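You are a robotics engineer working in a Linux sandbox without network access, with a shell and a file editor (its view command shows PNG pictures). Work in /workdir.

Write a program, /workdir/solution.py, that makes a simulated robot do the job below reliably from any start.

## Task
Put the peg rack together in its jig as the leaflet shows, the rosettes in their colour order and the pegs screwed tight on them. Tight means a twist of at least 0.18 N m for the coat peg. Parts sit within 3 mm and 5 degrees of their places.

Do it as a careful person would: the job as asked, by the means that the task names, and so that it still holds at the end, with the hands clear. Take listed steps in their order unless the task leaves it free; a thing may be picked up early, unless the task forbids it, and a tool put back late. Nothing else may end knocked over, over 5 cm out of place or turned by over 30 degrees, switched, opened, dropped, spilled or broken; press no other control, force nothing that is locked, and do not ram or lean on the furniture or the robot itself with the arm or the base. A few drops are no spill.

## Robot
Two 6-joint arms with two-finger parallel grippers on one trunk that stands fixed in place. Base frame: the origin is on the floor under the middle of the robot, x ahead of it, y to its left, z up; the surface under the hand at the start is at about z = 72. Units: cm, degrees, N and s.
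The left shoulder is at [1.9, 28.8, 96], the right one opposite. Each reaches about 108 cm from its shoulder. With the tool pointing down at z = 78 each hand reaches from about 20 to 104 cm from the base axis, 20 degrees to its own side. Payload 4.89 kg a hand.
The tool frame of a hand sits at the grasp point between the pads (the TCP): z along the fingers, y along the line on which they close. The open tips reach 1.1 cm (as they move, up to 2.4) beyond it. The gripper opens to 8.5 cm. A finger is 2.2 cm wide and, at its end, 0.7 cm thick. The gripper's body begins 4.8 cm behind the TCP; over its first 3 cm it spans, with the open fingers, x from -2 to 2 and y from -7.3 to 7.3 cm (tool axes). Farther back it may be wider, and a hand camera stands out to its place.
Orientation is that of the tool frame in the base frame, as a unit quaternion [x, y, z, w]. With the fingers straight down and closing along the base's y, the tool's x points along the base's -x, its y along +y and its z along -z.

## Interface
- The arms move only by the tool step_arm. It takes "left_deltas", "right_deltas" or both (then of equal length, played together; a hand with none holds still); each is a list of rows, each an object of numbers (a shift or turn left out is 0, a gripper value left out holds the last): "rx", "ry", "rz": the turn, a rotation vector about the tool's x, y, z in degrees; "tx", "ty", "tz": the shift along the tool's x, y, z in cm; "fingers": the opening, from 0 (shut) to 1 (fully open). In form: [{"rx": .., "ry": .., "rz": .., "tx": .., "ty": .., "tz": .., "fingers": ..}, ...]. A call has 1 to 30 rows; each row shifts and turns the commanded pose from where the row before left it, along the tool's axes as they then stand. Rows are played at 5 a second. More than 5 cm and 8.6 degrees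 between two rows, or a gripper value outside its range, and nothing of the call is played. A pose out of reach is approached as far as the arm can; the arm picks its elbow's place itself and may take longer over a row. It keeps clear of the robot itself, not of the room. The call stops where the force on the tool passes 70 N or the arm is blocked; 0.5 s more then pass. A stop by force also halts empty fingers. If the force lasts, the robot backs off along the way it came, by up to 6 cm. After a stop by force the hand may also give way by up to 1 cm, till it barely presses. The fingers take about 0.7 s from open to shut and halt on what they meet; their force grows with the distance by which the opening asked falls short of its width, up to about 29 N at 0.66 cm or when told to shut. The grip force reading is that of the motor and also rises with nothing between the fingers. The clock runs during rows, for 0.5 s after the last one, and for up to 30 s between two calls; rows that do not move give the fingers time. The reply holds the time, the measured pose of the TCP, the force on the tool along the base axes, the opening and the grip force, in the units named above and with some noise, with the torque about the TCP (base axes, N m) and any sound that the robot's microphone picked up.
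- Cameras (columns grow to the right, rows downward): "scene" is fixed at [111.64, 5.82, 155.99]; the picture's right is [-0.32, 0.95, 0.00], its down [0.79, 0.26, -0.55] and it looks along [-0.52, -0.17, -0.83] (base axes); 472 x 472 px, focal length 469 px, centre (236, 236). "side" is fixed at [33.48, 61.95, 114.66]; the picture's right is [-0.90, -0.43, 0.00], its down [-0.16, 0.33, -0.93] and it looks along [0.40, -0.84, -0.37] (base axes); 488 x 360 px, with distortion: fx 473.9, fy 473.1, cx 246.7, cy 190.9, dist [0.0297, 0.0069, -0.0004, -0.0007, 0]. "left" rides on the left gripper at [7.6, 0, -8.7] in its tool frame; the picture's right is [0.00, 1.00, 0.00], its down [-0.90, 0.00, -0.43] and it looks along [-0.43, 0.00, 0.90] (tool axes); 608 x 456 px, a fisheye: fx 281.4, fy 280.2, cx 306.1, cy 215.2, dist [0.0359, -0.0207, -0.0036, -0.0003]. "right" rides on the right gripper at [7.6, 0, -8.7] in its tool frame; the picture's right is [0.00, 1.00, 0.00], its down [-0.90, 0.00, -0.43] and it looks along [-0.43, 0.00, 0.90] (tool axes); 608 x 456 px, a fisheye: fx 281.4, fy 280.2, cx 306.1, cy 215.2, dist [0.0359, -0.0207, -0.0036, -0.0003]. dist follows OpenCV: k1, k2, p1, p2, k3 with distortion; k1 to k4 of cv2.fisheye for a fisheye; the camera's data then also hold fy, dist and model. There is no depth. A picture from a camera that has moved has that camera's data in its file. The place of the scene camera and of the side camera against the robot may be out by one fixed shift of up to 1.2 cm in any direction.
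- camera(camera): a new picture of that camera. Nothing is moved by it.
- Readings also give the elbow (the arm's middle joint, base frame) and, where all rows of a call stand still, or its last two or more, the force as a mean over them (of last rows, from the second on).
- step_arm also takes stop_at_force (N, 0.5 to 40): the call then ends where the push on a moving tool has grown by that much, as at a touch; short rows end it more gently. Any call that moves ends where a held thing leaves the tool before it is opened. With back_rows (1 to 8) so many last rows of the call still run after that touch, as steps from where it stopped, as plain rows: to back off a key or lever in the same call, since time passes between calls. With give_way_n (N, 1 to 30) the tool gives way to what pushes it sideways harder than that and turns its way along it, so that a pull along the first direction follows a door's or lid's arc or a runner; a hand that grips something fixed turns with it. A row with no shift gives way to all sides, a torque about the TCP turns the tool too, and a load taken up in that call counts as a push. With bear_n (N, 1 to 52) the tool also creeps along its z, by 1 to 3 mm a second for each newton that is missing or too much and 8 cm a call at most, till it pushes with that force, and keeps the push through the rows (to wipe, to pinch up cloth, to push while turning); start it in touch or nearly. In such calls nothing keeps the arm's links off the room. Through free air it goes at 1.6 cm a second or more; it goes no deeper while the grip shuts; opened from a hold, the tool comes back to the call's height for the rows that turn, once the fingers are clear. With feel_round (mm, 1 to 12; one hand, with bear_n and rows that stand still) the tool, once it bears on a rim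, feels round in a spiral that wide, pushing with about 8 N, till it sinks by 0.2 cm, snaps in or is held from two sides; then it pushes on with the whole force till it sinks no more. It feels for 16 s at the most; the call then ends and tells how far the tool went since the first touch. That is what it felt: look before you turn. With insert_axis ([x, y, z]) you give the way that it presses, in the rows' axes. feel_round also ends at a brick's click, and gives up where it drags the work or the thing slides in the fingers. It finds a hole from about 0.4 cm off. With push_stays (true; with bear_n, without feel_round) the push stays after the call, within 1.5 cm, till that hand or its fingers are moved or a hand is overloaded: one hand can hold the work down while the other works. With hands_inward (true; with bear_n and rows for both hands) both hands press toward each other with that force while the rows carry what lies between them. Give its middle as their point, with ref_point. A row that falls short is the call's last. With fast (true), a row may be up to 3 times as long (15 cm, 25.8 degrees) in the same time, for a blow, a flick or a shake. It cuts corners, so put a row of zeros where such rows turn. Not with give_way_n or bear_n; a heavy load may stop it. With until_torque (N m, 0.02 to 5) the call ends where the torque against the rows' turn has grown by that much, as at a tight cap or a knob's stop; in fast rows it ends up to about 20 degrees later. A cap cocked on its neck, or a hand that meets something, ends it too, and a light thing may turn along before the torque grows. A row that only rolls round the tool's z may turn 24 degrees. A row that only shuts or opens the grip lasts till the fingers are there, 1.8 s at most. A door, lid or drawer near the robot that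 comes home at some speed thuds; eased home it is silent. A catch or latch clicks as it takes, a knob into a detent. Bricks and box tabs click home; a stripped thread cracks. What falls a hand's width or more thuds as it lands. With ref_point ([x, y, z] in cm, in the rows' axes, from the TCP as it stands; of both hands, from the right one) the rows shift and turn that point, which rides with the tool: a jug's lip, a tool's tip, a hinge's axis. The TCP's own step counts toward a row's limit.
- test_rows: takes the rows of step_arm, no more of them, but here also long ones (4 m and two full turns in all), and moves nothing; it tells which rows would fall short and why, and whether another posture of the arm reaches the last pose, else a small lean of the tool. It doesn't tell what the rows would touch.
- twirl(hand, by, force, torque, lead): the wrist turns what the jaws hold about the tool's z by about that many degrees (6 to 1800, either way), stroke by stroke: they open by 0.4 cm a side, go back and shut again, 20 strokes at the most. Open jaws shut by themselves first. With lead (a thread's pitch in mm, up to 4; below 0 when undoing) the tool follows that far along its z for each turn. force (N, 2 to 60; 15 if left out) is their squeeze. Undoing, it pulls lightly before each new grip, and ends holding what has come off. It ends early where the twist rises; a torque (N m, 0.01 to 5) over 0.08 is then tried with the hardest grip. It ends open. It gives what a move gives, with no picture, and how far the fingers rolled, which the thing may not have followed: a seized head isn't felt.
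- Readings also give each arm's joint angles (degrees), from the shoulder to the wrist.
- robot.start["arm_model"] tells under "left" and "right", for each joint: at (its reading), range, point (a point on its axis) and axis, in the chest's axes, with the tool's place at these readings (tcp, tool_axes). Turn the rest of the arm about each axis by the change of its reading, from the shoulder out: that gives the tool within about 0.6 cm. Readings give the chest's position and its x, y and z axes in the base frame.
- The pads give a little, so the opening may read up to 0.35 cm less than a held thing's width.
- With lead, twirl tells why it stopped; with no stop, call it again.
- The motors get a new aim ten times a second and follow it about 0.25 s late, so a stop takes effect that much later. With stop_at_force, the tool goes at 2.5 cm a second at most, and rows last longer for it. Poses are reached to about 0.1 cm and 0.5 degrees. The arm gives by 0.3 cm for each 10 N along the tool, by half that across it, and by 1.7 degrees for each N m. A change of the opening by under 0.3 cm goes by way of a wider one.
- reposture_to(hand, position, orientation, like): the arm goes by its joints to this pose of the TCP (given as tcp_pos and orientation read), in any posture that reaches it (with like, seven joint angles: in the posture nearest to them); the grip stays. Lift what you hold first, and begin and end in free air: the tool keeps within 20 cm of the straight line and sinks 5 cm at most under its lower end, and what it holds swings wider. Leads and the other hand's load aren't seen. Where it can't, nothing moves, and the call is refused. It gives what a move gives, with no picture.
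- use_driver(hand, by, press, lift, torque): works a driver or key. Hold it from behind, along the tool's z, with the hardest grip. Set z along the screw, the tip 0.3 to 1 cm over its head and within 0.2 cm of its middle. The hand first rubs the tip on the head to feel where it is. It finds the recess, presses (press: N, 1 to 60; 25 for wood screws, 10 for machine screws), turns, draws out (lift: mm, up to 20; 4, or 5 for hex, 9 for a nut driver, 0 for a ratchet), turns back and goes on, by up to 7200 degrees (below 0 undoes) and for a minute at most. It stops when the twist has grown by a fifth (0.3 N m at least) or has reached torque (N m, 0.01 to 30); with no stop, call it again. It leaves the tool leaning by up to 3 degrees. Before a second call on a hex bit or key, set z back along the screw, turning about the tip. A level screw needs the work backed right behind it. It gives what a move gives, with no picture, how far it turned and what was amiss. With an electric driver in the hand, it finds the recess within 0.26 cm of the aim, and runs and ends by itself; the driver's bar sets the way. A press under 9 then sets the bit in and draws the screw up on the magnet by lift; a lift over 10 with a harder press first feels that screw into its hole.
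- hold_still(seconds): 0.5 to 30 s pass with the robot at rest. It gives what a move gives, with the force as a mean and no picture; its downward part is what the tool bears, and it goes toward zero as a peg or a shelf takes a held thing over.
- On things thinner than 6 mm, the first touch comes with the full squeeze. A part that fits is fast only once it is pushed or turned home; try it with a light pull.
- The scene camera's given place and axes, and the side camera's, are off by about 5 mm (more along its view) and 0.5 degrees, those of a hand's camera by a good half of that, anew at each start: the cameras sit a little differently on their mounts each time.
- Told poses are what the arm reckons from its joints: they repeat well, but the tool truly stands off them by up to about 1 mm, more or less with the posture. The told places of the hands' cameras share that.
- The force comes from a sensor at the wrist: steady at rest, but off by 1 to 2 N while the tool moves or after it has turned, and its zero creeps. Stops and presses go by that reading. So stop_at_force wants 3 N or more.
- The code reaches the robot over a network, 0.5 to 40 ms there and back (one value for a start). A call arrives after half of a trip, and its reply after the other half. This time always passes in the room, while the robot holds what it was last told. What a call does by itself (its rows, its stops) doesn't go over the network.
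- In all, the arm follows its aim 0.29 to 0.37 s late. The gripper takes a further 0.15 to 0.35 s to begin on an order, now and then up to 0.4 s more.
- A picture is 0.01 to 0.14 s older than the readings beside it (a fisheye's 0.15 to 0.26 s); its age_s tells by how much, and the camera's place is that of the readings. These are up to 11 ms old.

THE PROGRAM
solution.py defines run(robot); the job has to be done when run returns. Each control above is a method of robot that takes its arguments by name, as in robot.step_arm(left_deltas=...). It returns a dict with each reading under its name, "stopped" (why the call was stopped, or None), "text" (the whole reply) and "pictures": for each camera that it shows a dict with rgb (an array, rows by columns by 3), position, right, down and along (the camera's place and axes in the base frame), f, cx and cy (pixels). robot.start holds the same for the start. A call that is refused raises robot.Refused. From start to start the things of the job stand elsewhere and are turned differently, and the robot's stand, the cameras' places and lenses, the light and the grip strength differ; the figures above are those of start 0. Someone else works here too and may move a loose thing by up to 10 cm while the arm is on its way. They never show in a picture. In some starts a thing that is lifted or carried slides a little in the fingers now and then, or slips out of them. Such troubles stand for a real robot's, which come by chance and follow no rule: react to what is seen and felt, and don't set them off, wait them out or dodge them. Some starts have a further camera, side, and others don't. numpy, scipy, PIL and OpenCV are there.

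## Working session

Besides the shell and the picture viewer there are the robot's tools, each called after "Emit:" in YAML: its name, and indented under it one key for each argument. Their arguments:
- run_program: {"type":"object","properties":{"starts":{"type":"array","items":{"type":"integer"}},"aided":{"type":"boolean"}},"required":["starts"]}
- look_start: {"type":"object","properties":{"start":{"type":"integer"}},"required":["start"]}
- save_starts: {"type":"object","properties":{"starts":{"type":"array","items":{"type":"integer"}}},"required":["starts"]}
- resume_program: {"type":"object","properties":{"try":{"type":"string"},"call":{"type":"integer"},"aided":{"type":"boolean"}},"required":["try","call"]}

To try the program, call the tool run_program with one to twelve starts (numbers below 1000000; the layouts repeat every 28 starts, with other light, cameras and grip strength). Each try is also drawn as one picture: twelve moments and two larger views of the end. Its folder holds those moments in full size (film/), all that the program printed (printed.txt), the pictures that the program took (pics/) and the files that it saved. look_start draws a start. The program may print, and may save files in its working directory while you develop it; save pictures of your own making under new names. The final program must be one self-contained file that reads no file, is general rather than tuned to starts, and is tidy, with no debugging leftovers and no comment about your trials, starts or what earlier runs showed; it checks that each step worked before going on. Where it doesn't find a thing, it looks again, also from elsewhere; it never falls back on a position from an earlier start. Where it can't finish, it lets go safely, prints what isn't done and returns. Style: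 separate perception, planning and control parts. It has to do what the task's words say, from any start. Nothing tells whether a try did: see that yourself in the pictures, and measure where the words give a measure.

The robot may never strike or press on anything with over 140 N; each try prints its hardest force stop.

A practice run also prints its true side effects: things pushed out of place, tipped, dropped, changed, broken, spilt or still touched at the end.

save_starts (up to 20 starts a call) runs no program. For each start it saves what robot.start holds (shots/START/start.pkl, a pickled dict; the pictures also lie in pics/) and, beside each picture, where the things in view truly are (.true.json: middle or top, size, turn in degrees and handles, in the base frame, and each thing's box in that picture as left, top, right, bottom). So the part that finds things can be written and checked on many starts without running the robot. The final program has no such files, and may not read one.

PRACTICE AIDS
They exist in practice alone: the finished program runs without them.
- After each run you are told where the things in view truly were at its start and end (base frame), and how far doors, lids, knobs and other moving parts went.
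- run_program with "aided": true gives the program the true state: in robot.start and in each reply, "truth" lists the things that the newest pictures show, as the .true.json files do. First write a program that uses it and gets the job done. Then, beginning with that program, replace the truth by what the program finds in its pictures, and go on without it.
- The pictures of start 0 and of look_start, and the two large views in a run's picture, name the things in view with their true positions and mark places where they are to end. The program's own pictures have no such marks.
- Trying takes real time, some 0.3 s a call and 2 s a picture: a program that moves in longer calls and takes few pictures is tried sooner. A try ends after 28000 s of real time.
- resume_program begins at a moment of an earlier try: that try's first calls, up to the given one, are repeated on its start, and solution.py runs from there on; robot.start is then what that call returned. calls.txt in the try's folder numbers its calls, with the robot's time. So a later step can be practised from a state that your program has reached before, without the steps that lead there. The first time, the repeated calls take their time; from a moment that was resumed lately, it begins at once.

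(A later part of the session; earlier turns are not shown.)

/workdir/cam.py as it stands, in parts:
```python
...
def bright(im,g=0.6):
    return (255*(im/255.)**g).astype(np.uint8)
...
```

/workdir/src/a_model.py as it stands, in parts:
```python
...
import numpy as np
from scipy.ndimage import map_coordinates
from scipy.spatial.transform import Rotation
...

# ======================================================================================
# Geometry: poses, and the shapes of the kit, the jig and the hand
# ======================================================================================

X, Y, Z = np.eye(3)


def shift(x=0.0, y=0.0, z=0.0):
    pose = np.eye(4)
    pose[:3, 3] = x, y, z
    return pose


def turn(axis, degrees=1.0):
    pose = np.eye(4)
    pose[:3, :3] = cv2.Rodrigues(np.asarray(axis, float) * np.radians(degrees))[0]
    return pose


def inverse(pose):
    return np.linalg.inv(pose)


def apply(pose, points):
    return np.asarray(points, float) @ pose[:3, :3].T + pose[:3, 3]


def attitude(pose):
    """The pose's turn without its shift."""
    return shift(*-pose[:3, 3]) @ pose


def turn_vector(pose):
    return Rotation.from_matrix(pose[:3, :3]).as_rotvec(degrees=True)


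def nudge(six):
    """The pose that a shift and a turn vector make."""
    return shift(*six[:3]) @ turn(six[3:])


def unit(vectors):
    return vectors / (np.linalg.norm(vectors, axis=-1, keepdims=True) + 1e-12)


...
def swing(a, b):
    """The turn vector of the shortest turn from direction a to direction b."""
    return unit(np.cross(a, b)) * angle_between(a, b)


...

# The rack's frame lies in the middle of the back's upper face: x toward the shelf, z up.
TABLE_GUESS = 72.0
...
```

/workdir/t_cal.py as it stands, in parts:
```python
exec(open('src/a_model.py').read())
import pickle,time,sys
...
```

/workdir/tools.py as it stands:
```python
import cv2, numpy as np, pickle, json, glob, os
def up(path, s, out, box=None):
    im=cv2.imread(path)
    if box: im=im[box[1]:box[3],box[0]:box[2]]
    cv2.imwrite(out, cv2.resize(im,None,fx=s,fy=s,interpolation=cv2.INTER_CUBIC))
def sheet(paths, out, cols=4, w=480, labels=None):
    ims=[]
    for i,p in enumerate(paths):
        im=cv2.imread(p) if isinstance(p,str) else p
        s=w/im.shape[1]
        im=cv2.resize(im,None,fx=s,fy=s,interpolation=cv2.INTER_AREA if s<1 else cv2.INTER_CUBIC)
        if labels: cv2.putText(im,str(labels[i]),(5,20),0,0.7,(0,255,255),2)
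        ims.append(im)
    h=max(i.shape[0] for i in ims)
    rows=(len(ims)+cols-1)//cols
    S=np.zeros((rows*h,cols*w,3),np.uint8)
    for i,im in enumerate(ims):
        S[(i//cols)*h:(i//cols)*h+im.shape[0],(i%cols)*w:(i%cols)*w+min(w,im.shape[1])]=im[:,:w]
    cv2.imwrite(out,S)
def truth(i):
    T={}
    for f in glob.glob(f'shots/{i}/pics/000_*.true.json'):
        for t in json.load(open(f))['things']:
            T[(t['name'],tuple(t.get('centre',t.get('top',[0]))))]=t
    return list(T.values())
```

View /workdir/tmp/a.png

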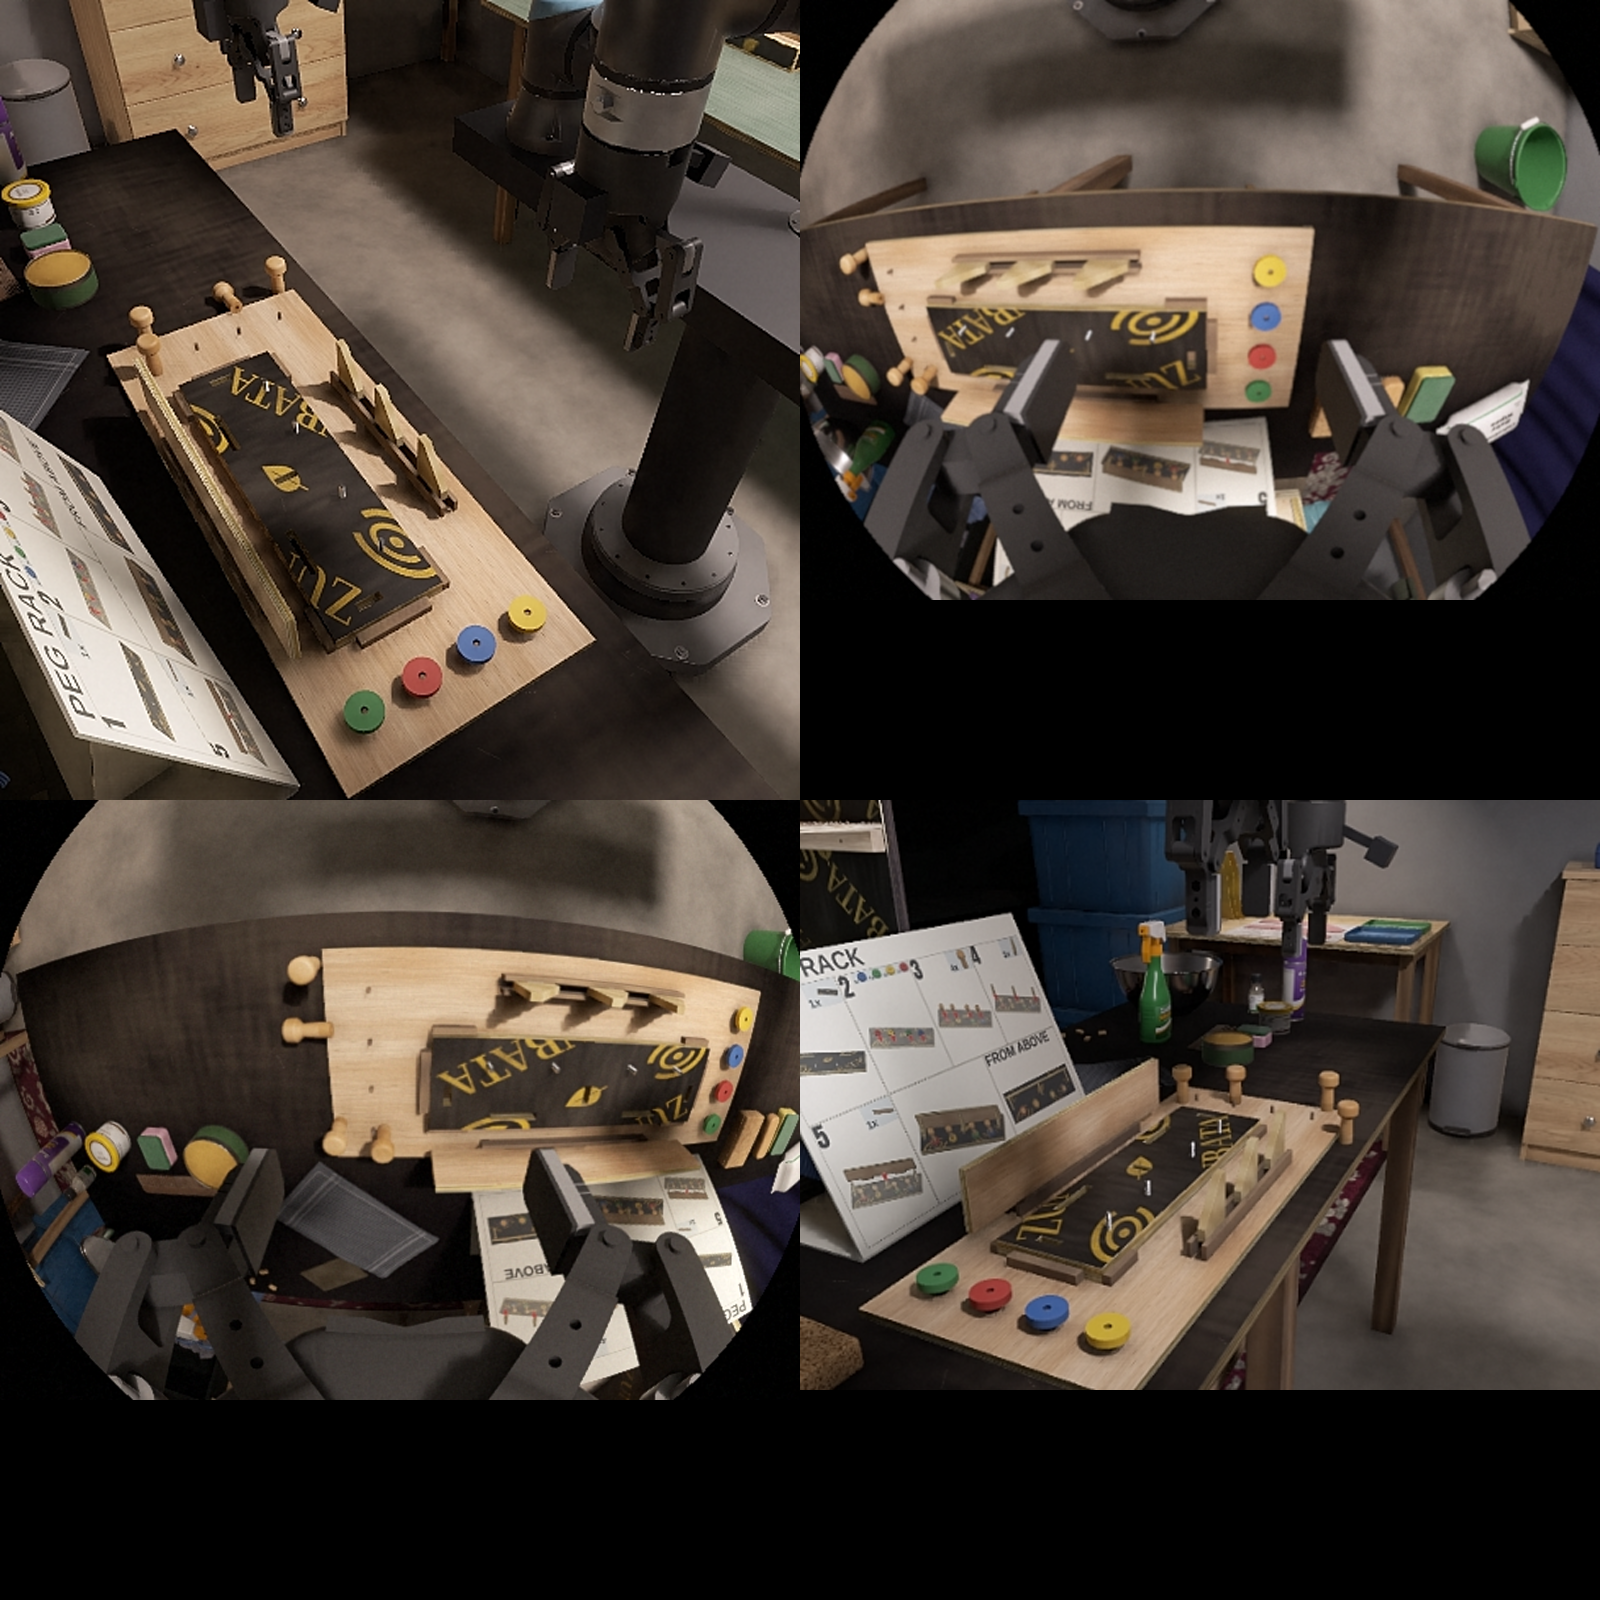

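View /workdir/tmp/b.png

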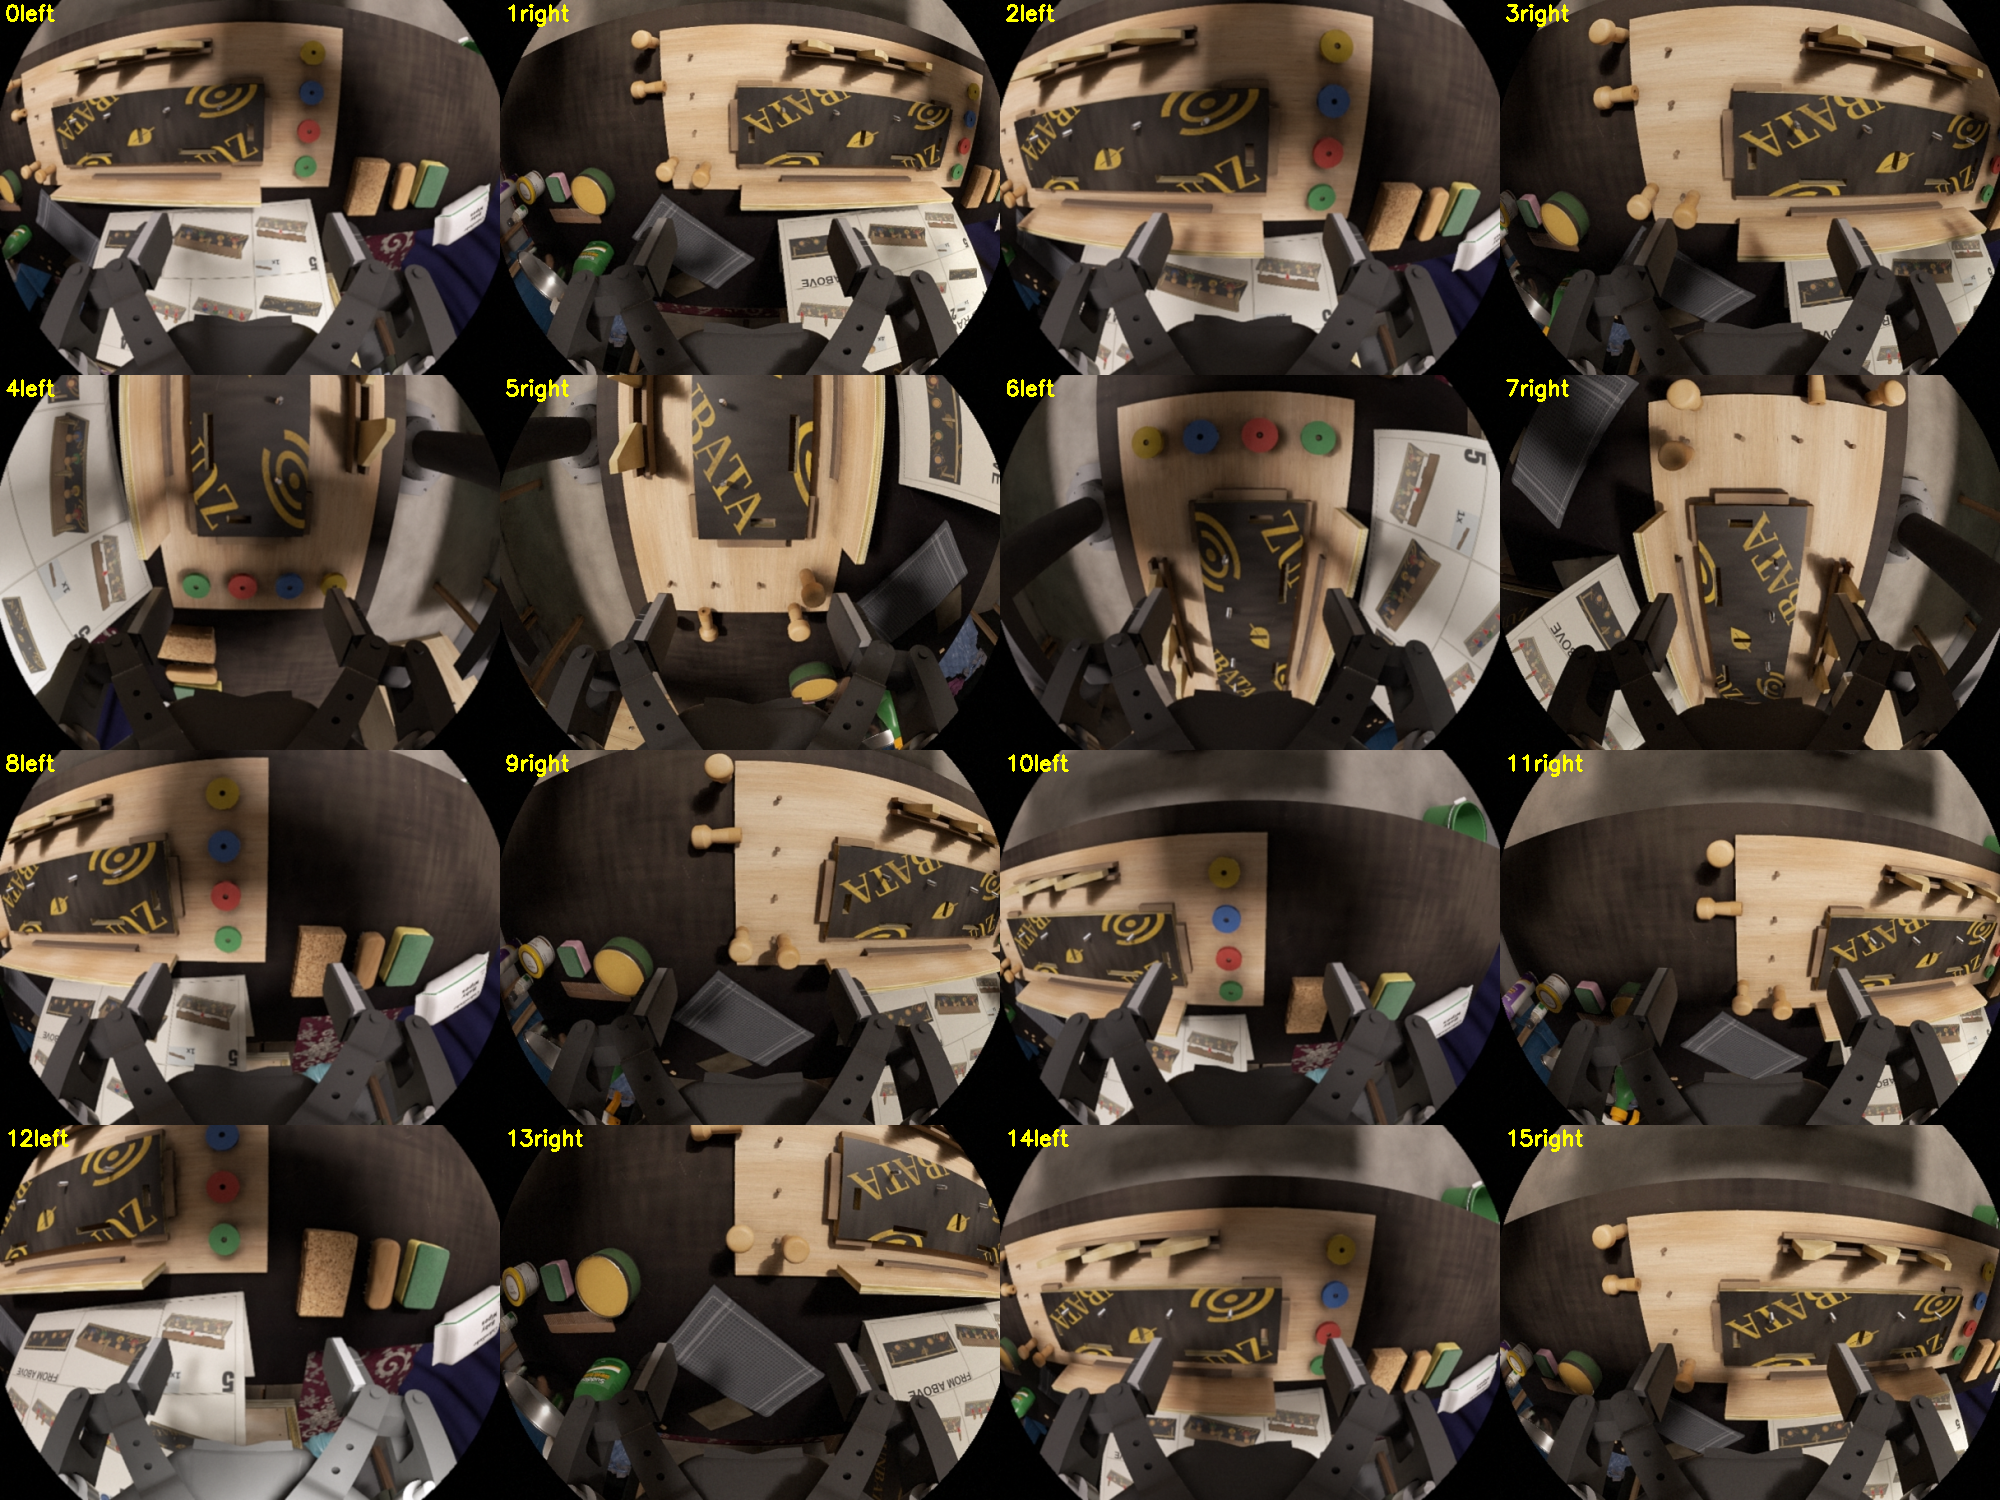

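```bash
cd /workdir && python3 -c "
import pickle,numpy as np
np.set_printoptions(precision=4,suppress=True,linewidth=200)
D=pickle.load(open('runs/006_start5/shots.pkl','rb'))
print({k:v for k,v in D['shots'][2].items() if k!='rgb'})
s=D['start']
print([k for k in s])
print(s['arm_model']['left'])
print(s['left_joint angles'])
from tools import truth
print(sorted(set(tuple(np.round(t['centre'][:2])) for i in range(28) for t in truth(i) if t['name']=='rack back')))
for i in range(28):
    s=pickle.load(open(f'shots/{i}/start.pkl','rb'))
    c=[t['centre'] for t in truth(i) if t['name']=='rack back'][0]
    print(i,c[:2],s['left_tcp_pos'],s['right_tcp_pos'],s['left_orientation'],len(s['pictures']))
"

```

```text
{'position': array([65.94, 14.98, 98.68]), 'right': array([0.001 , 1.    , 0.0003]), 'down': array([ 0.9027, -0.001 ,  0.4302]), 'along': array([ 0.4302, -0.0001, -0.9027]), 'f': 281.4, 'cx': 306.1, 'cy': 215.2, 'fy': 280.2, 'dist': array([ 0.0359, -0.0207, -0.0036, -0.0003]), 'model': 'fisheye', 'age_s': 0.192, 'hand': 'left', 'tcp': [73.55, 15.02, 90.02], 'quat': [0.0, 1.0, 0.0, 0.0], 'q': [11.2, 37.0, 0.0, 76.6, 113.7, 90.0, 11.1]}
['stopped', 'text', 'clock', 'left_tcp_pos', 'left_orientation', 'left_contact_force', 'left_moment', 'left_grip_width', 'left_gripper_force', 'left_joint angles', 'left_elbow', 'right_tcp_pos', 'right_orientation', 'right_contact_force', 'right_moment', 'right_grip_width', 'right_gripper_force', 'right_joint angles', 'right_elbow', 'chest position', 'chest axes', 'truth', 'pictures', 'arm_model']
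{'at': [13.94, 6.39, 0.0, 99.8, 106.19, 89.99, 13.93], 'range': [[-170.0, 170.0], [-95.0, 112.0], [0.0, 0.0], [2.0, 164.0], [-66.0, 273.0], [-170.0, 170.0], [-175.0, 175.0]], 'point': [[6.0, 42.0, 0.0], [2.67, 28.61, 0.0], [2.67, 28.61, 0.0], [10.42, 40.18, 42.24], [46.96, 31.11, 31.31], [43.9, 18.78, 31.31], [53.6, 16.37, 21.31]], 'axis': [[0.0, 0.0, -1.0], [0.241, 0.9705, 0.0], [0.0, 0.0, 0.0], [0.241, 0.9705, 0.0], [-0.241, -0.9705, 0.0], [0.9705, -0.241, 0.0001], [0.0, 0.0002, 1.0]], 'slides': [False, False, False, False, False, False, False], 'tcp': [53.6, 16.37, 7.11], 'tool_axes': [[-1.0, 0.0003, 0.0], [0.0003, 1.0, -0.0002], [0.0, -0.0002, -1.0]]}
[13.9, 6.4, 0.0, 99.8, 106.2, 90.0, 13.9]
[(np.float64(64.0), np.float64(2.0)), (np.float64(64.0), np.float64(7.0)), (np.float64(68.0), np.float64(-8.0)), (np.float64(68.0), np.float64(-3.0)), (np.float64(68.0), np.float64(2.0)), (np.float64(68.0), np.float64(7.0)), (np.float64(68.0), np.float64(12.0)), (np.float64(74.0), np.float64(-8.0)), (np.float64(74.0), np.float64(-3.0)), (np.float64(74.0), np.float64(2.0)), (np.float64(74.0), np.float64(7.0)), (np.float64(74.0), np.float64(12.0)), (np.float64(78.0), np.float64(2.0)), (np.float64(78.0), np.float64(7.0)), (np.float64(84.0), np.float64(-8.0)), (np.float64(84.0), np.float64(-3.0)), (np.float64(84.0), np.float64(2.0))]
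0 [73.5, -8.0] [54.57, 12.96, 107.58] [61.4, -24.48, 99.41] [0.0, 1.0, 0.0, 0.0] 4
1 [78.5, 7.0] [63.02, 43.12, 107.52] [64.56, -23.72, 101.53] [0.0, 1.0, 0.0, 0.0] 4
2 [78.5, 2.0] [61.03, 36.97, 106.37] [54.33, -24.18, 99.25] [0.0, 1.0, 0.0, 0.0] 4
3 [83.5, 2.0] [62.01, 28.54, 101.16] [59.08, -19.53, 98.24] [0.0, 1.0, -0.001, 0.001] 4
4 [78.5, 2.0] [52.26, 29.54, 104.14] [66.32, -22.76, 98.68] [-0.001, 1.0, 0.0, 0.0] 4
5 [73.5, -3.0] [53.6, 16.37, 103.12] [62.67, -26.32, 104.53] [0.0, 1.0, 0.0, 0.0] 4
6 [63.5, 7.0] [51.81, 38.56, 102.96] [53.46, -16.82, 98.45] [0.0, 1.0, 0.0, -0.001] 4Traceback (most recent call last):
  File "<string>", line 14, in <module>
    c=[t['centre'] for t in truth(i) if t['name']=='rack back'][0]
      ~~~~~~~~~~~~~~~~~~~~~~~~~~~~~~~~~~~~~~~~~~~~~~~~~~~~~~~~~^^^
IndexError: list index out of range
```

```bash
cd /workdir && python3 - <<'EOF'
s=open('src/a_model.py').read()
s=s.replace("from scipy.ndimage import map_coordinates","from scipy.ndimage import gaussian_filter1d, uniform_filter1d")
s=s[:s.index("# The rack's frame lies")]
s+='''@dataclass
class Solid:
    """A box about the origin of `pose`, its upright edges rounded with radius `rounding`."""
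    pose: np.ndarray
    half: np.ndarray
    rounding: float = 0.0

    def moved(self, pose):
        return Solid(pose @ self.pose, self.half, self.rounding)

    def local(self, points):
        return (points - self.pose[:3, 3]) @ self.pose[:3, :3]

    def gap(self, points):
        """How far the points lie outside; below zero inside."""
        over = np.abs(self.local(points)) - self.half
        flat = over[..., :2] + self.rounding
        side = (np.linalg.norm(np.maximum(flat, 0), axis=-1) + np.minimum(flat.max(-1), 0)
                - self.rounding)
        top = over[..., 2]
        return (np.hypot(np.maximum(side, 0), np.maximum(top, 0))
                + np.minimum(np.maximum(side, top), 0))

    def hides(self, eye, points):
        """Whether the solid stands between the eye and each point."""
        start = self.local(eye)
        way = self.local(points) - start + 1e-9
        low, high = (-self.half - start) / way, (self.half - start) / way
        enters, leaves = np.minimum(low, high).max(-1), np.maximum(low, high).min(-1)
        short_of_point = (1 - enters) * np.linalg.norm(way, axis=-1)
        return (enters < leaves) & (leaves > 0) & (short_of_point > 0.3)

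    def skin(self, spacing):
        """Points all over the surface."""
        ticks = [np.linspace(-h, h, int(np.ceil(2 * h / spacing)) + 1) for h in self.half]
        points = lattice(*ticks).reshape(-1, 3)
        points = points[(np.abs(points) > self.half - 1e-6).any(1)]
        inner = self.half[:2] - self.rounding
        core = np.clip(points[:, :2], -inner, inner)
        rest = points[:, :2] - core
        points[:, :2] = core + unit(rest) * np.minimum(np.hypot(*rest.T), self.rounding)[:, None]
        return apply(self.pose, points)


def lattice(*ticks):
    return np.stack(np.meshgrid(*ticks, indexing="ij"), -1).astype(float)


def box(x0, x1, y0, y1, z0, z1):
    low, high = np.array([x0, y0, z0]), np.array([x1, y1, z1])
    return Solid(shift(*(low + high) / 2), np.abs(high - low) / 2)


def drum(radius, z0, z1, x=0.0, y=0.0):
    return Solid(shift(x, y, (z0 + z1) / 2), np.array([radius, radius, abs(z1 - z0) / 2]), radius)


def moved(solids, pose):
    return [solid.moved(pose) for solid in solids]


def turned(*profile):
    """The corners of a convex turned piece with these (height, radius) rings."""
    angles = np.linspace(0, 2 * np.pi, 32, endpoint=False)
    return np.array([(r * np.cos(a), r * np.sin(a), h) for h, r in profile for a in angles])


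def corners(x0, x1, y0, y1, z0, z1):
    return lattice((x0, x1), (y0, y1), (z0, z1)).reshape(-1, 3)


@dataclass(eq=False)
class Shape:
    """A kind of thing, upright on its origin: convex pieces for its outline, solids for its bulk."""
    name: str
    pieces: list
    solids: list

    @cached_property
    def height(self):
        return max(piece[:, 2].max() for piece in self.pieces)

    @cached_property
    def skin(self):
        return np.concatenate([solid.skin(0.8) for solid in self.solids])


PLY, TAB = 0.45, 1.4  # half the thickness of the plywood, and the depth of its tabs
SHELF_TABS = [(-PLY, PLY, y - 3.0, y + 3.0, 0, TAB) for y in (-9.4, 9.4)]
SHELF_BOARD = (-PLY, PLY, -19.5, 19.5, TAB, 8.4)
BRACKET_TAB = (-1.3, 1.3, -PLY, PLY, 0, TAB)
BRACKET_FACE = ((-2.4, TAB), (2.4, TAB), (2.4, 7.2), (1.1, 7.2), (-2.4, 3.0))

ROSETTE = Shape("rosette", [turned((0, 1.8), (0.8, 1.8))], [drum(1.8, 0, 0.8)])
PEG = Shape("peg",
            [turned((0, 0.95), (1.0, 0.95), (3.4, 0.75)),
             turned((3.4, 0.75), (4.1, 1.4), (5.2, 1.4), (5.6, 1.1))],
            [drum(0.95, 0, 3.7), drum(1.4, 3.7, 5.6)])
BRACKET = Shape("bracket",
                [corners(*BRACKET_TAB),
                 np.array([(x, y, z) for x, z in BRACKET_FACE for y in (-PLY, PLY)])],
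                [box(*BRACKET_TAB), box(-2.4, 2.4, -PLY, PLY, TAB, 3.8),
                 box(-1.1, 2.4, -PLY, PLY, 3.8, 5.5), box(0.4, 2.4, -PLY, PLY, 5.5, 7.2)])
SHELF = Shape("shelf", [corners(*b) for b in (SHELF_BOARD, *SHELF_TABS)],
              [box(*b) for b in (SHELF_BOARD, *SHELF_TABS)])

# The rack's frame lies in the middle of the back's upper face: x toward the shelf, z up.
TABLE_GUESS = 72.0
TABLE_Z, PLATE_Z = -2.7, -1.8
BACK = (-6.0, 6.0, -20.0, 20.0)
PLATE = (-15.5, 11.5, -32.0, 32.0)
STUD_X, STUD_YS, STUD_TOP = -2.8, (13.5, 5.5, -5.5, -13.5), 1.8
BRACKET_X, BRACKET_YS = 1.25, (18.0, 0.0, -18.0)
SHELF_X = 4.2
BRACKET_GROOVE_X, SHELF_GROOVE_X = -12.0, 9.8
JIG = [box(*PLATE, TABLE_Z, PLATE_Z), box(*BACK, PLATE_Z, 0)]

DOWN = turn(Y, 180)
FULL_OPENING = 8.5


def tip_reach(opening):
    """How far the fingertips reach beyond the TCP."""
    return float(np.interp(opening, (0, 3.6, 5.0, 7.0, 8.5), (2.38, 2.3, 2.1, 1.65, 1.1)))


def hand_solids(opening):
    """The hand in the tool frame, in order: two fingers, their links, body, camera and wrist."""
    pad, tip = opening / 2, tip_reach(opening)
    fingers = [box(-1.1, 1.1, s * pad, s * (pad + 0.8), tip - 3.9, tip) for s in (1, -1)]
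    knuckles = [box(-2, 2, s * (pad + 0.1), s * (pad + 3.1), tip - 7, tip - 3.9) for s in (1, -1)]
    return fingers + knuckles + [box(-2, 2, -6.6, 6.6, -9, -4.8), drum(3.8, -14, -7.5),
                                 box(-5.5, -3, -2, 2, -12.5, -8.5), box(3, 9.8, -2.2, 2.2, -13, -8),
                                 drum(5, -29, -14)]
'''
open('src/a_model.py','w').write(s)
open('src/b_view.py','w').write('''

# ======================================================================================
# Perception: pictures, and fitting outlines to the edges in them
# ======================================================================================

def sample(image, pixels):
    """The image's values at these pixels, given as (..., 2)."""
    flat = np.clip(pixels, -9, 9999).astype(np.float32).reshape(-1, 2)
    padded = np.resize(flat, (-(-len(flat) // 1024), 1024, 2))
    values = cv2.remap(image, padded, None, cv2.INTER_LINEAR, borderMode=cv2.BORDER_REPLICATE)
    values = values.reshape(-1, *image.shape[2:])[:len(flat)]
    return values.reshape(*pixels.shape[:-1], *image.shape[2:])


def ramp(values, zero, one):
    return np.clip((values - zero) / (one - zero), 0, 1)


def blur(image, width):
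    return cv2.GaussianBlur(image, (0, 0), width)


class View:
    """A picture with its lens, its camera's pose, and the solids known to be in front of it."""

    def __init__(self, picture):
        self.lens = picture
        self.rgb = np.asarray(picture["rgb"], np.float32)
        axes = np.array([picture["right"], picture["down"], picture["along"]], float).T
        self.pose = (shift(*picture["position"])
                     @ turn(Rotation.from_matrix(axes).as_rotvec(degrees=True)))
        self.blockers = []
        self.wood = np.zeros(3, np.float32)
        self._likeness = {}

    def project(self, points):
        x, y, z = np.moveaxis((points - self.pose[:3, 3]) @ self.pose[:3, :3], -1, 0)
        lens, aside = self.lens, np.hypot(x, y) + 1e-9
        angle = np.minimum(np.arctan2(aside, z), 1.4)
        if lens.get("model") == "fisheye":
            radius = angle * np.polyval([*lens["dist"][::-1], 1], angle ** 2)
        else:
            k1, k2 = lens.get("dist", (0, 0))[:2]
            radius = np.tan(angle) * np.polyval([k2, k1, 1], np.minimum(np.tan(angle), 1) ** 2)
        return np.stack([lens["cx"] + lens["f"] * x * radius / aside,
                         lens["cy"] + lens.get("fy", lens["f"]) * y * radius / aside], -1)

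    def shows(self, points, solids=()):
        """Whether each point is in the picture with nothing known in front of it."""
        eye, pixels = self.pose[:3, 3], self.project(points)
        seen = ((pixels > 4) & (pixels < np.array(self.rgb.shape[1::-1]) - 5)).all(-1)
        seen &= unit(points - eye) @ self.pose[:3, 2] > np.cos(1.03)
        for solid in (*self.blockers, *solids):
            seen[seen] = ~solid.hides(eye, points[seen])
        return seen

    @cached_property
    def tones(self):
        """Per pixel, as logarithms: brightness, red over green, and green over blue."""
        r, g, b = np.moveaxis(np.log(blur(self.rgb, 0.7) + 6), -1, 0)
        return np.dstack([(r + g) / 2, r - g, g - b])

    @cached_property
    def edges(self):
        """Per pixel, the products xx, xy and yy of the gradients, about one on a clear edge."""
        levels = np.log(blur(self.rgb, 0.8) + 40)
        mixed = levels @ np.float32([[0.4, 0.5, 0.1], [1, -1, 0], [0, 1, -1]]).T
        gx, gy = (cv2.Scharr(mixed, -1, *order, scale=1 / 32) for order in ((1, 0), (0, 1)))
        products = np.dstack([(gx * gx).sum(2), (gx * gy).sum(2), (gy * gy).sum(2)])
        strongest = blur(cv2.dilate(np.sqrt(products[..., 0] + products[..., 2]), np.ones((7, 7))), 1)
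        return products / (strongest[..., None] + 0.015) ** 2

    def likeness(self, colour):
        """Per pixel, from 0 to 1, how well it has this colour, judged against the jig's wood."""
        if colour not in self._likeness:
            self._likeness[colour] = COLOURS[colour](*np.moveaxis(self.tones - self.wood, -1, 0))
        return self._likeness[colour]


COLOURS = {
    "wood": lambda light, rg, gb: ramp(light, -1.6, -0.7) * ramp(gb, -0.16, -0.08),
    "dark": lambda light, rg, gb: ramp(light, -0.4, -0.8) * ramp(rg + gb, -0.05, -0.2),
}

STEP = 0.5
OFFSETS = np.arange(-48, 48 + STEP, STEP)  # pixels across an outline at which edges are sought


def along_loop(loop, spacing):
    """Evenly spaced points round a closed line, and its direction at each."""
    steps = np.roll(loop, -1, 0) - loop
    lengths = np.linalg.norm(steps, axis=1)
    ends = np.cumsum(lengths)
    marks = np.arange(spacing / 2, ends[-1], spacing)
    side = np.searchsorted(ends, marks)
    tangents = unit(steps[side])
    return loop[side] + tangents * (marks - ends[side] + lengths[side])[:, None], tangents


def rim(rectangle, z, spacing):
    x0, x1, y0, y1 = rectangle
    return along_loop(np.array([(x0, y0, z), (x1, y0, z), (x1, y1, z), (x0, y1, z)]), spacing)


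def outline(shape, pose, eye):
    """Points on the shape's outline as the eye sees it, anticlockwise, and its direction at each."""
    ahead = unit(pose[:3, 3] - eye)
    across = turn(swing(-Z, ahead))[:3, :2]

    def flatten(points):
        return (points - eye) @ across / ((points - eye) @ ahead)[:, None]

    pieces = [apply(pose, piece) for piece in shape.pieces]
    loops = [p[cv2.convexHull(np.float32(1000 * flatten(p)), returnPoints=False)[:, 0]]
             for p in pieces]
    spacing = sum(np.linalg.norm(loop - np.roll(loop, 1, 0), axis=1).sum() for loop in loops) / 120
    found = []
    for loop in loops:
        points, tangents = along_loop(loop, spacing)
        beside = flatten(points + 0.06 * unit(np.cross(points - eye, tangents)))
        free = np.ones(len(points), bool)
        for other in (flatten(other) for other in loops if other is not loop):
            side, toward = np.roll(other, -1, 0) - other, beside[:, None] - other
            free &= (side[:, 0] * toward[..., 1] < side[:, 1] * toward[..., 0]).any(1)
        found.append(np.hstack([points, tangents])[free])
    return np.hsplit(np.concatenate(found), 2)


def probe(view, points, tangents, colour, motions):
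    """Looks across an outline for the edge of something of this colour.

    Returns how many pixels each of the small motions shifts each point outward, and per point
    and offset the support for such an edge.
    """
    pixels = view.project(points)
    tx, ty = unit(view.project(points + 0.02 * tangents) - pixels).T
    outward = np.stack([-ty, tx], -1)
    slopes = [((view.project(apply(m, points)) - pixels) * outward).sum(1) for m in motions]
    track = pixels[:, None] + OFFSETS[:, None] * outward[:, None]
    xx, xy, yy = sample(view.edges, track).T
    crossing = np.abs(xx * ty * ty - 2 * xy * tx * ty + yy * tx * tx)
    strength = np.maximum(np.sqrt(crossing) - np.sqrt(np.abs(xx + yy - crossing)), 0).T
    like = uniform_filter1d(sample(view.likeness(colour), track), 5)
    inside, outside = np.roll(like, 5, 1), np.roll(like, -5, 1)
    return np.stack(slopes, 1), strength * (0.15 + 0.85 * inside) * (1 - 0.4 * outside)


def best_match(slopes, support, weight):
    """The likeliest amounts of the motions, in standard deviations, and each point's support."""
    rows, count = np.arange(len(support)), slopes.shape[1]

    def read(table, amounts):
        at = np.clip((amounts @ slopes.T - OFFSETS[0]) / STEP, 0, len(OFFSETS) - 1.01)
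        low = at.astype(int)
        return table[rows, low] * (low + 1 - at) + table[rows, low + 1] * (at - low)

    def best(table, amounts, keep):
        merit = weight * read(table, amounts).sum(1) - 0.5 * (amounts ** 2).sum(1)
        return amounts[np.argsort(-merit)[:keep]]

    def widened(width, order=0):
        gain = np.hypot(1, width) / STEP ** order
        return gain * gaussian_filter1d(support, width / STEP, order=order, mode="constant")

    width = np.clip(np.median(np.linalg.norm(slopes, axis=1)) / 4, 1, 4)
    amounts = best(widened(width), np.random.default_rng(0).normal(size=(1000, count)), 10)
    amounts = np.vstack([amounts, np.zeros(count)])
    for width in np.geomspace(width, 0.7, 4):
        level, pull = widened(width), widened(width, 1)
        for _ in range(4):
            grip = weight * read(level, amounts) / (width ** 2 + 0.5)
            stiffness = (slopes.T * grip[:, None]) @ slopes + np.eye(count)
            force = weight * read(pull, amounts) @ slopes - amounts
            amounts = amounts + np.linalg.solve(stiffness, force[..., None])[..., 0]
    amounts = best(support, amounts, 1)
    return amounts[0], read(support, amounts)[0]
''')
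EOF
cat > dev.py <<'EOF'
import glob,pickle,time,sys,json
for _f in sorted(glob.glob('src/[a-y]_*.py')): exec(compile(open(_f).read(),_f,'exec'))
from tools import sheet,truth
from cam import save,bright,grid
np.set_printoptions(precision=2,suppress=True,linewidth=200)
def toolpose(p):
    return shift(*p['tcp'])@turn(Rotation.from_quat(p['quat']).as_rotvec(degrees=True))
def mkview(p):
    v=View(p); v.tool=toolpose(p); v.blockers=moved(hand_solids(p.get('w',8.5))[:-2],v.tool); v.hand=p['hand']; return v
def draw(v,pts,s=2,im=None,col=(0,255,255)):
    if im is None: im=cv2.resize(bright(v.rgb,.75),None,fx=s,fy=s,interpolation=cv2.INTER_CUBIC)
    for u in v.project(pts): cv2.circle(im,tuple(np.int32(np.clip((u+.5)*s-.5,-99,9999)*16)),10,col,-1,cv2.LINE_AA,4)
    return im
def ortho(v,F,xr,yr,z,res):
    P=lattice(np.arange(xr[1],xr[0],-1/res),np.arange(yr[1],yr[0],-1/res),[z])[:,:,0]
    return np.clip(sample(v.rgb,v.project(apply(F,P))),0,255).astype(np.uint8)
EOF
cat > t_cal2.py <<'EOF'
exec(open('dev.py').read())
def set_wood(v,rack,solids):
    P=apply(rack,lattice(np.arange(-14.5,11,1.5),np.arange(-31,32,1.5),[PLATE_Z]).reshape(-1,3))
    P=P[v.shows(P,solids)]
    t=sample(v.tones,v.project(P)); t=t[t[:,0]>np.median(t[:,0])]
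    v.wood=np.median(t,0)
def calibrate(views,rack,use=(1,1)):
    jig=rack.copy(); mount=np.eye(4); bias=0
    for scale in (1,.4,.25):
        spread=np.array([.35]*3+[.5]*3+[.8,.8,1.,.1,.1,.15])*scale
        extra=[box(9.3,10.3,-19.5,19.5,-1.8,6.6),box(-13.5,-10.5,-13,13,-1.8,.2)]+[box(-12.5,-11.5,y-2.4,y+2.4,0,5.4) for y in (0,9,-9)]
        sol=moved(JIG+extra,rack)
        def planar(a): return shift(a[0],a[1])@turn(Z,a[2])
        L=[]
        for v in views:
            if scale==1: set_wood(v,rack,sol)
            for k,(rect,z,col,F) in enumerate(((BACK,0,'dark',rack),(PLATE,PLATE_Z,'wood',jig))):
                if not use[k]: continue
                P,T=rim(rect,z,1.0); P=apply(F,P); T=T@F[:3,:3].T
                ok=v.shows(P,sol); P=P[ok];T=T[ok]
                if not len(P): continue
                M=[v.pose@inverse(v.pose@nudge(d[:6]))@F@planar(d[6:9]+k*d[9:])@inverse(F) for d in np.diag(spread)*.01]
                s,u=probe(v,P,T,col,M); s=np.hstack([s*100,np.ones((len(s),1))*[[.3*k,.3*(1-k)]]]);L.append((s,u))
        a,sup=best_match(np.vstack([l[0] for l in L]),np.vstack([l[1] for l in L]),1.)
        d=a[:12]*spread
        for v in views: v.pose=v.pose@nudge(d[:6])
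        mount=mount@nudge(d[:6]); rack=rack@planar(d[6:9]); jig=jig@planar(d[6:9]+d[9:])
    return mount,rack,jig,a[12:]*.3,[x.mean() for x in np.split(sup,np.cumsum([len(l[0]) for l in L])[:-1])]
def six(T): return np.r_[T[:3,3],turn_vector(T)]
if __name__=='__main__':
  for s in (5,12,22,48,54,51):
    D=pickle.load(open(f'runs/006_start{s}/shots.pkl','rb'))
    for h in ('left','right'):
      for use,idx in (((1,1),range(8)),((1,1),(0,1,2,3)),((1,1),(0,2,3)),((1,0),range(8))):
        views=[mkview(p) for p in D['shots'] if p['hand']==h]; views=[views[i] for i in idx]
        B=shift(*D['c'][:2],74.7); t=time.time()
        m,r,j,b,sup=calibrate(views,B@nudge([.6,-.5,0,0,0,1]),use)
        print(s,h,six(m),six(inverse(B)@r)[[0,1,5]],six(inverse(B)@j)[[0,1,5]],b,np.mean(sup).round(2),round(time.time()-t,1))
EOF
python3 t_cal2.py
```

```text
5 left [ 0.38 -0.02 -0.12 -0.29 -0.29 -0.1 ] [ 0.08 -0.05  0.13] [ 0.04 -0.03  0.04] [ 0.76 -0.54] 0.47 0.6
5 left [ 0.34 -0.08 -0.04 -0.34 -0.15 -0.38] [ 0.18 -0.04  0.44] [ 0.16 -0.03  0.38] [ 0.44 -0.56] 0.48 0.2
5 left [ 0.33 -0.08 -0.02 -0.33 -0.14 -0.36] [ 0.17 -0.04  0.45] [ 0.17 -0.03  0.38] [ 0.4  -0.52] 0.49 0.2
5 left [ 0.36 -0.08 -0.17 -0.38 -0.23 -0.16] [ 0.1  -0.05  0.22] [ 0.1  -0.05  0.22] [ 0.   -0.49] 0.22 0.3
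5 right [ 0.03 -0.25  0.01  0.04  0.16 -0.21] [ 0.12  0.08 -0.03] [ 0.05  0.08 -0.04] [ 0.53 -0.22] 0.39 0.5
5 right [ 0.01 -0.29  0.05 -0.02  0.17 -0.15] [ 0.13  0.08 -0.05] [ 0.09  0.09 -0.1 ] [ 0.33 -0.19] 0.39 0.3
5 right [ 0.   -0.3   0.06 -0.03  0.17 -0.15] [ 0.14  0.09 -0.06] [ 0.09  0.09 -0.11] [ 0.3  -0.16] 0.39 0.2
5 right [-0.01 -0.27  0.05  0.01  0.19 -0.09] [ 0.15  0.08 -0.12] [ 0.15  0.08 -0.12] [ 0.   -0.23] 0.15 0.4
12 left [-0.06 -0.09  0.01  0.21  0.01 -0.22] [ 0.02 -0.    0.12] [ 0.   -0.    0.06] [ 0.37 -0.42] 0.52 0.6
12 left [-0.08 -0.11  0.06  0.19  0.05 -0.26] [0.04 0.01 0.19] [0.04 0.   0.13] [ 0.18 -0.48] 0.52 0.2
12 left [-0.08 -0.13  0.05  0.16  0.05 -0.25] [0.04 0.   0.2 ] [0.04 0.   0.13] [ 0.18 -0.45] 0.52 0.2
12 left [-0.06 -0.13  0.    0.17 -0.02 -0.26] [ 0.03 -0.02  0.15] [ 0.03 -0.02  0.15] [ 0.   -0.39] 0.3 0.3
12 right [ 0.07  0.15  0.27  0.18  0.17 -0.01] [ 0.05 -0.02 -0.06] [ 0.03 -0.02 -0.01] [ 0.69 -0.53] 0.5 0.5
12 right [ 0.04  0.13  0.33  0.15  0.24 -0.08] [ 0.02 -0.02  0.03] [ 0.03 -0.01  0.06] [ 0.49 -0.48] 0.52 0.3
12 right [ 0.04  0.13  0.35  0.15  0.24 -0.08] [ 0.02 -0.    0.06] [ 0.02 -0.    0.05] [ 0.41 -0.43] 0.51 0.2
12 right [ 0.06  0.05  0.29 -0.06  0.2   0.01] [ 0.07 -0.03 -0.09] [ 0.07 -0.03 -0.09] [ 0.   -0.52] 0.33 0.4
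22 left [ 0.21 -0.07  0.5  -0.13  0.26  0.02] [ 0.03 -0.06 -0.06] [ 0.01 -0.04 -0.11] [ 0.58 -0.39] 0.49 0.6
22 left [ 0.16 -0.09  0.54 -0.15  0.38 -0.17] [ 0.1  -0.04  0.17] [ 0.1  -0.04  0.14] [ 0.35 -0.35] 0.47 0.3
22 left [ 0.16 -0.09  0.56 -0.14  0.39 -0.16] [ 0.11 -0.04  0.18] [ 0.09 -0.05  0.13] [ 0.31 -0.34] 0.47 0.2
22 left [ 0.25 -0.11  0.54 -0.2   0.2  -0.04] [ 0.05 -0.07 -0.01] [ 0.05 -0.07 -0.01] [ 0.   -0.38] 0.23 0.3
22 right [-0.01  0.25 -0.8   0.31 -0.01 -0.04] [ 0.05 -0.07 -0.03] [ 0.03 -0.07 -0.06] [ 0.68 -0.36] 0.47 0.6
22 right [-0.04  0.18 -0.75  0.21  0.04 -0.14] [ 0.02 -0.07  0.05] [ 0.02 -0.07  0.04] [ 0.41 -0.33] 0.46 0.2
22 right [-0.03  0.2  -0.72  0.25  0.04 -0.14] [ 0.02 -0.05  0.05] [ 0.02 -0.07  0.03] [ 0.34 -0.25] 0.46 0.2
22 right [-0.02  0.08 -0.81 -0.02  0.02  0.01] [ 0.08 -0.06 -0.07] [ 0.08 -0.06 -0.07] [ 0.  -0.3] 0.25 0.3
48 left [ 0.07 -0.02  0.3   0.01  0.03  0.15] [ 0.06 -0.03 -0.01] [ 0.02  0.02 -0.01] [ 0.62 -0.41] 0.49 0.5
48 left [ 0.03 -0.04  0.37 -0.01  0.18 -0.16] [ 0.17 -0.01  0.33] [0.15 0.01 0.36] [ 0.36 -0.44] 0.5 0.3
48 left [ 0.04 -0.02  0.38  0.02  0.17 -0.16] [ 0.17 -0.01  0.36] [ 0.15 -0.    0.36] [ 0.34 -0.4 ] 0.51 0.2
48 left [ 0.07 -0.04  0.28 -0.02  0.06  0.17] [ 0.05 -0.02 -0.02] [ 0.05 -0.02 -0.02] [ 0.  -0.4] 0.24 0.4
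48 right [-0.01  0.34  0.01 -0.04  0.26 -0.22] [-0.01  0.03  0.07] [-0.06  0.01  0.05] [ 0.53 -0.37] 0.43 0.5
48 right [-0.01  0.31  0.04 -0.06  0.23 -0.09] [ 0.03  0.03 -0.05] [-0.    0.01 -0.1 ] [ 0.35 -0.35] 0.42 0.3
48 right [-0.02  0.34  0.06 -0.02  0.25 -0.09] [ 0.03  0.04 -0.07] [-0.01  0.02 -0.1 ] [ 0.32 -0.33] 0.41 0.2
48 right [-0.    0.28  0.01 -0.17  0.27 -0.17] [0.02 0.03 0.02] [0.02 0.03 0.02] [ 0.   -0.34] 0.21 0.4
54 left [-0.03 -0.12 -0.33 -0.02  0.18  0.2 ] [-0.05 -0.04 -0.07] [-0.11 -0.05 -0.16] [ 0.8  -0.69] 0.48 0.5
54 left [-0.06 -0.14 -0.23 -0.02  0.3  -0.1 ] [ 0.05 -0.02  0.29] [ 0.02 -0.06  0.19] [ 0.49 -0.74] 0.47 0.2
54 left [-0.07 -0.12 -0.2   0.02  0.31 -0.1 ] [ 0.06 -0.04  0.27] [ 0.01 -0.06  0.2 ] [ 0.42 -0.67] 0.47 0.2
54 left [-0.01 -0.15 -0.37 -0.07  0.14  0.18] [-0.06 -0.06 -0.02] [-0.06 -0.06 -0.02] [ 0.  -0.6] 0.25 0.4
54 right [ 0.4  -0.16  0.19  0.02 -0.18 -0.04] [ 0.04 -0.06  0.01] [ 0.   -0.06 -0.02] [ 0.66 -0.41] 0.45 0.5
54 right [ 0.34 -0.19  0.24 -0.03 -0.04 -0.25] [-0.04 -0.04  0.24] [-0.06 -0.04  0.22] [ 0.52 -0.36] 0.47 0.3
54 right [ 0.32 -0.14  0.27  0.06 -0.01 -0.23] [-0.03 -0.04  0.2 ] [-0.06 -0.03  0.21] [ 0.47 -0.32] 0.47 0.2
54 right [ 0.4  -0.24  0.19 -0.17 -0.19 -0.04] [ 0.06 -0.06 -0.  ] [ 0.06 -0.06 -0.  ] [ 0.   -0.42] 0.3 0.4
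51 left [-0.06  0.11 -0.41  0.15  0.49 -0.08] [-0.03 -0.13  0.05] [-0.05 -0.13  0.01] [ 0.67 -0.5 ] 0.5 0.5
51 left [-0.07  0.06 -0.37  0.09  0.5  -0.07] [-0.04 -0.11  0.06] [-0.03 -0.13  0.02] [ 0.47 -0.47] 0.5 0.2
51 left [-0.07  0.12 -0.31  0.19  0.5  -0.08] [-0.03 -0.12  0.09] [-0.04 -0.15  0.02] [ 0.35 -0.46] 0.5 0.2
51 left [-0.02  0.02 -0.4  -0.01  0.4  -0.09] [-0.03 -0.14  0.03] [-0.03 -0.14  0.03] [ 0.   -0.44] 0.25 0.4
51 right [ 0.13 -0.    0.09 -0.36  0.12 -0.22] [-0.06 -0.07 -0.  ] [-0.08 -0.08 -0.01] [ 0.47 -0.43] 0.52 0.5
51 right [ 0.12  0.    0.14 -0.34  0.14 -0.18] [-0.05 -0.07 -0.04] [-0.06 -0.07 -0.06] [ 0.31 -0.41] 0.51 0.3
51 right [ 0.11  0.01  0.17 -0.32  0.15 -0.17] [-0.04 -0.05 -0.04] [-0.05 -0.06 -0.08] [ 0.28 -0.36] 0.51 0.2
51 right [ 0.15 -0.08  0.09 -0.55  0.1  -0.21] [-0.04 -0.07 -0.02] [-0.04 -0.07 -0.02] [ 0.   -0.42] 0.3 0.4
```

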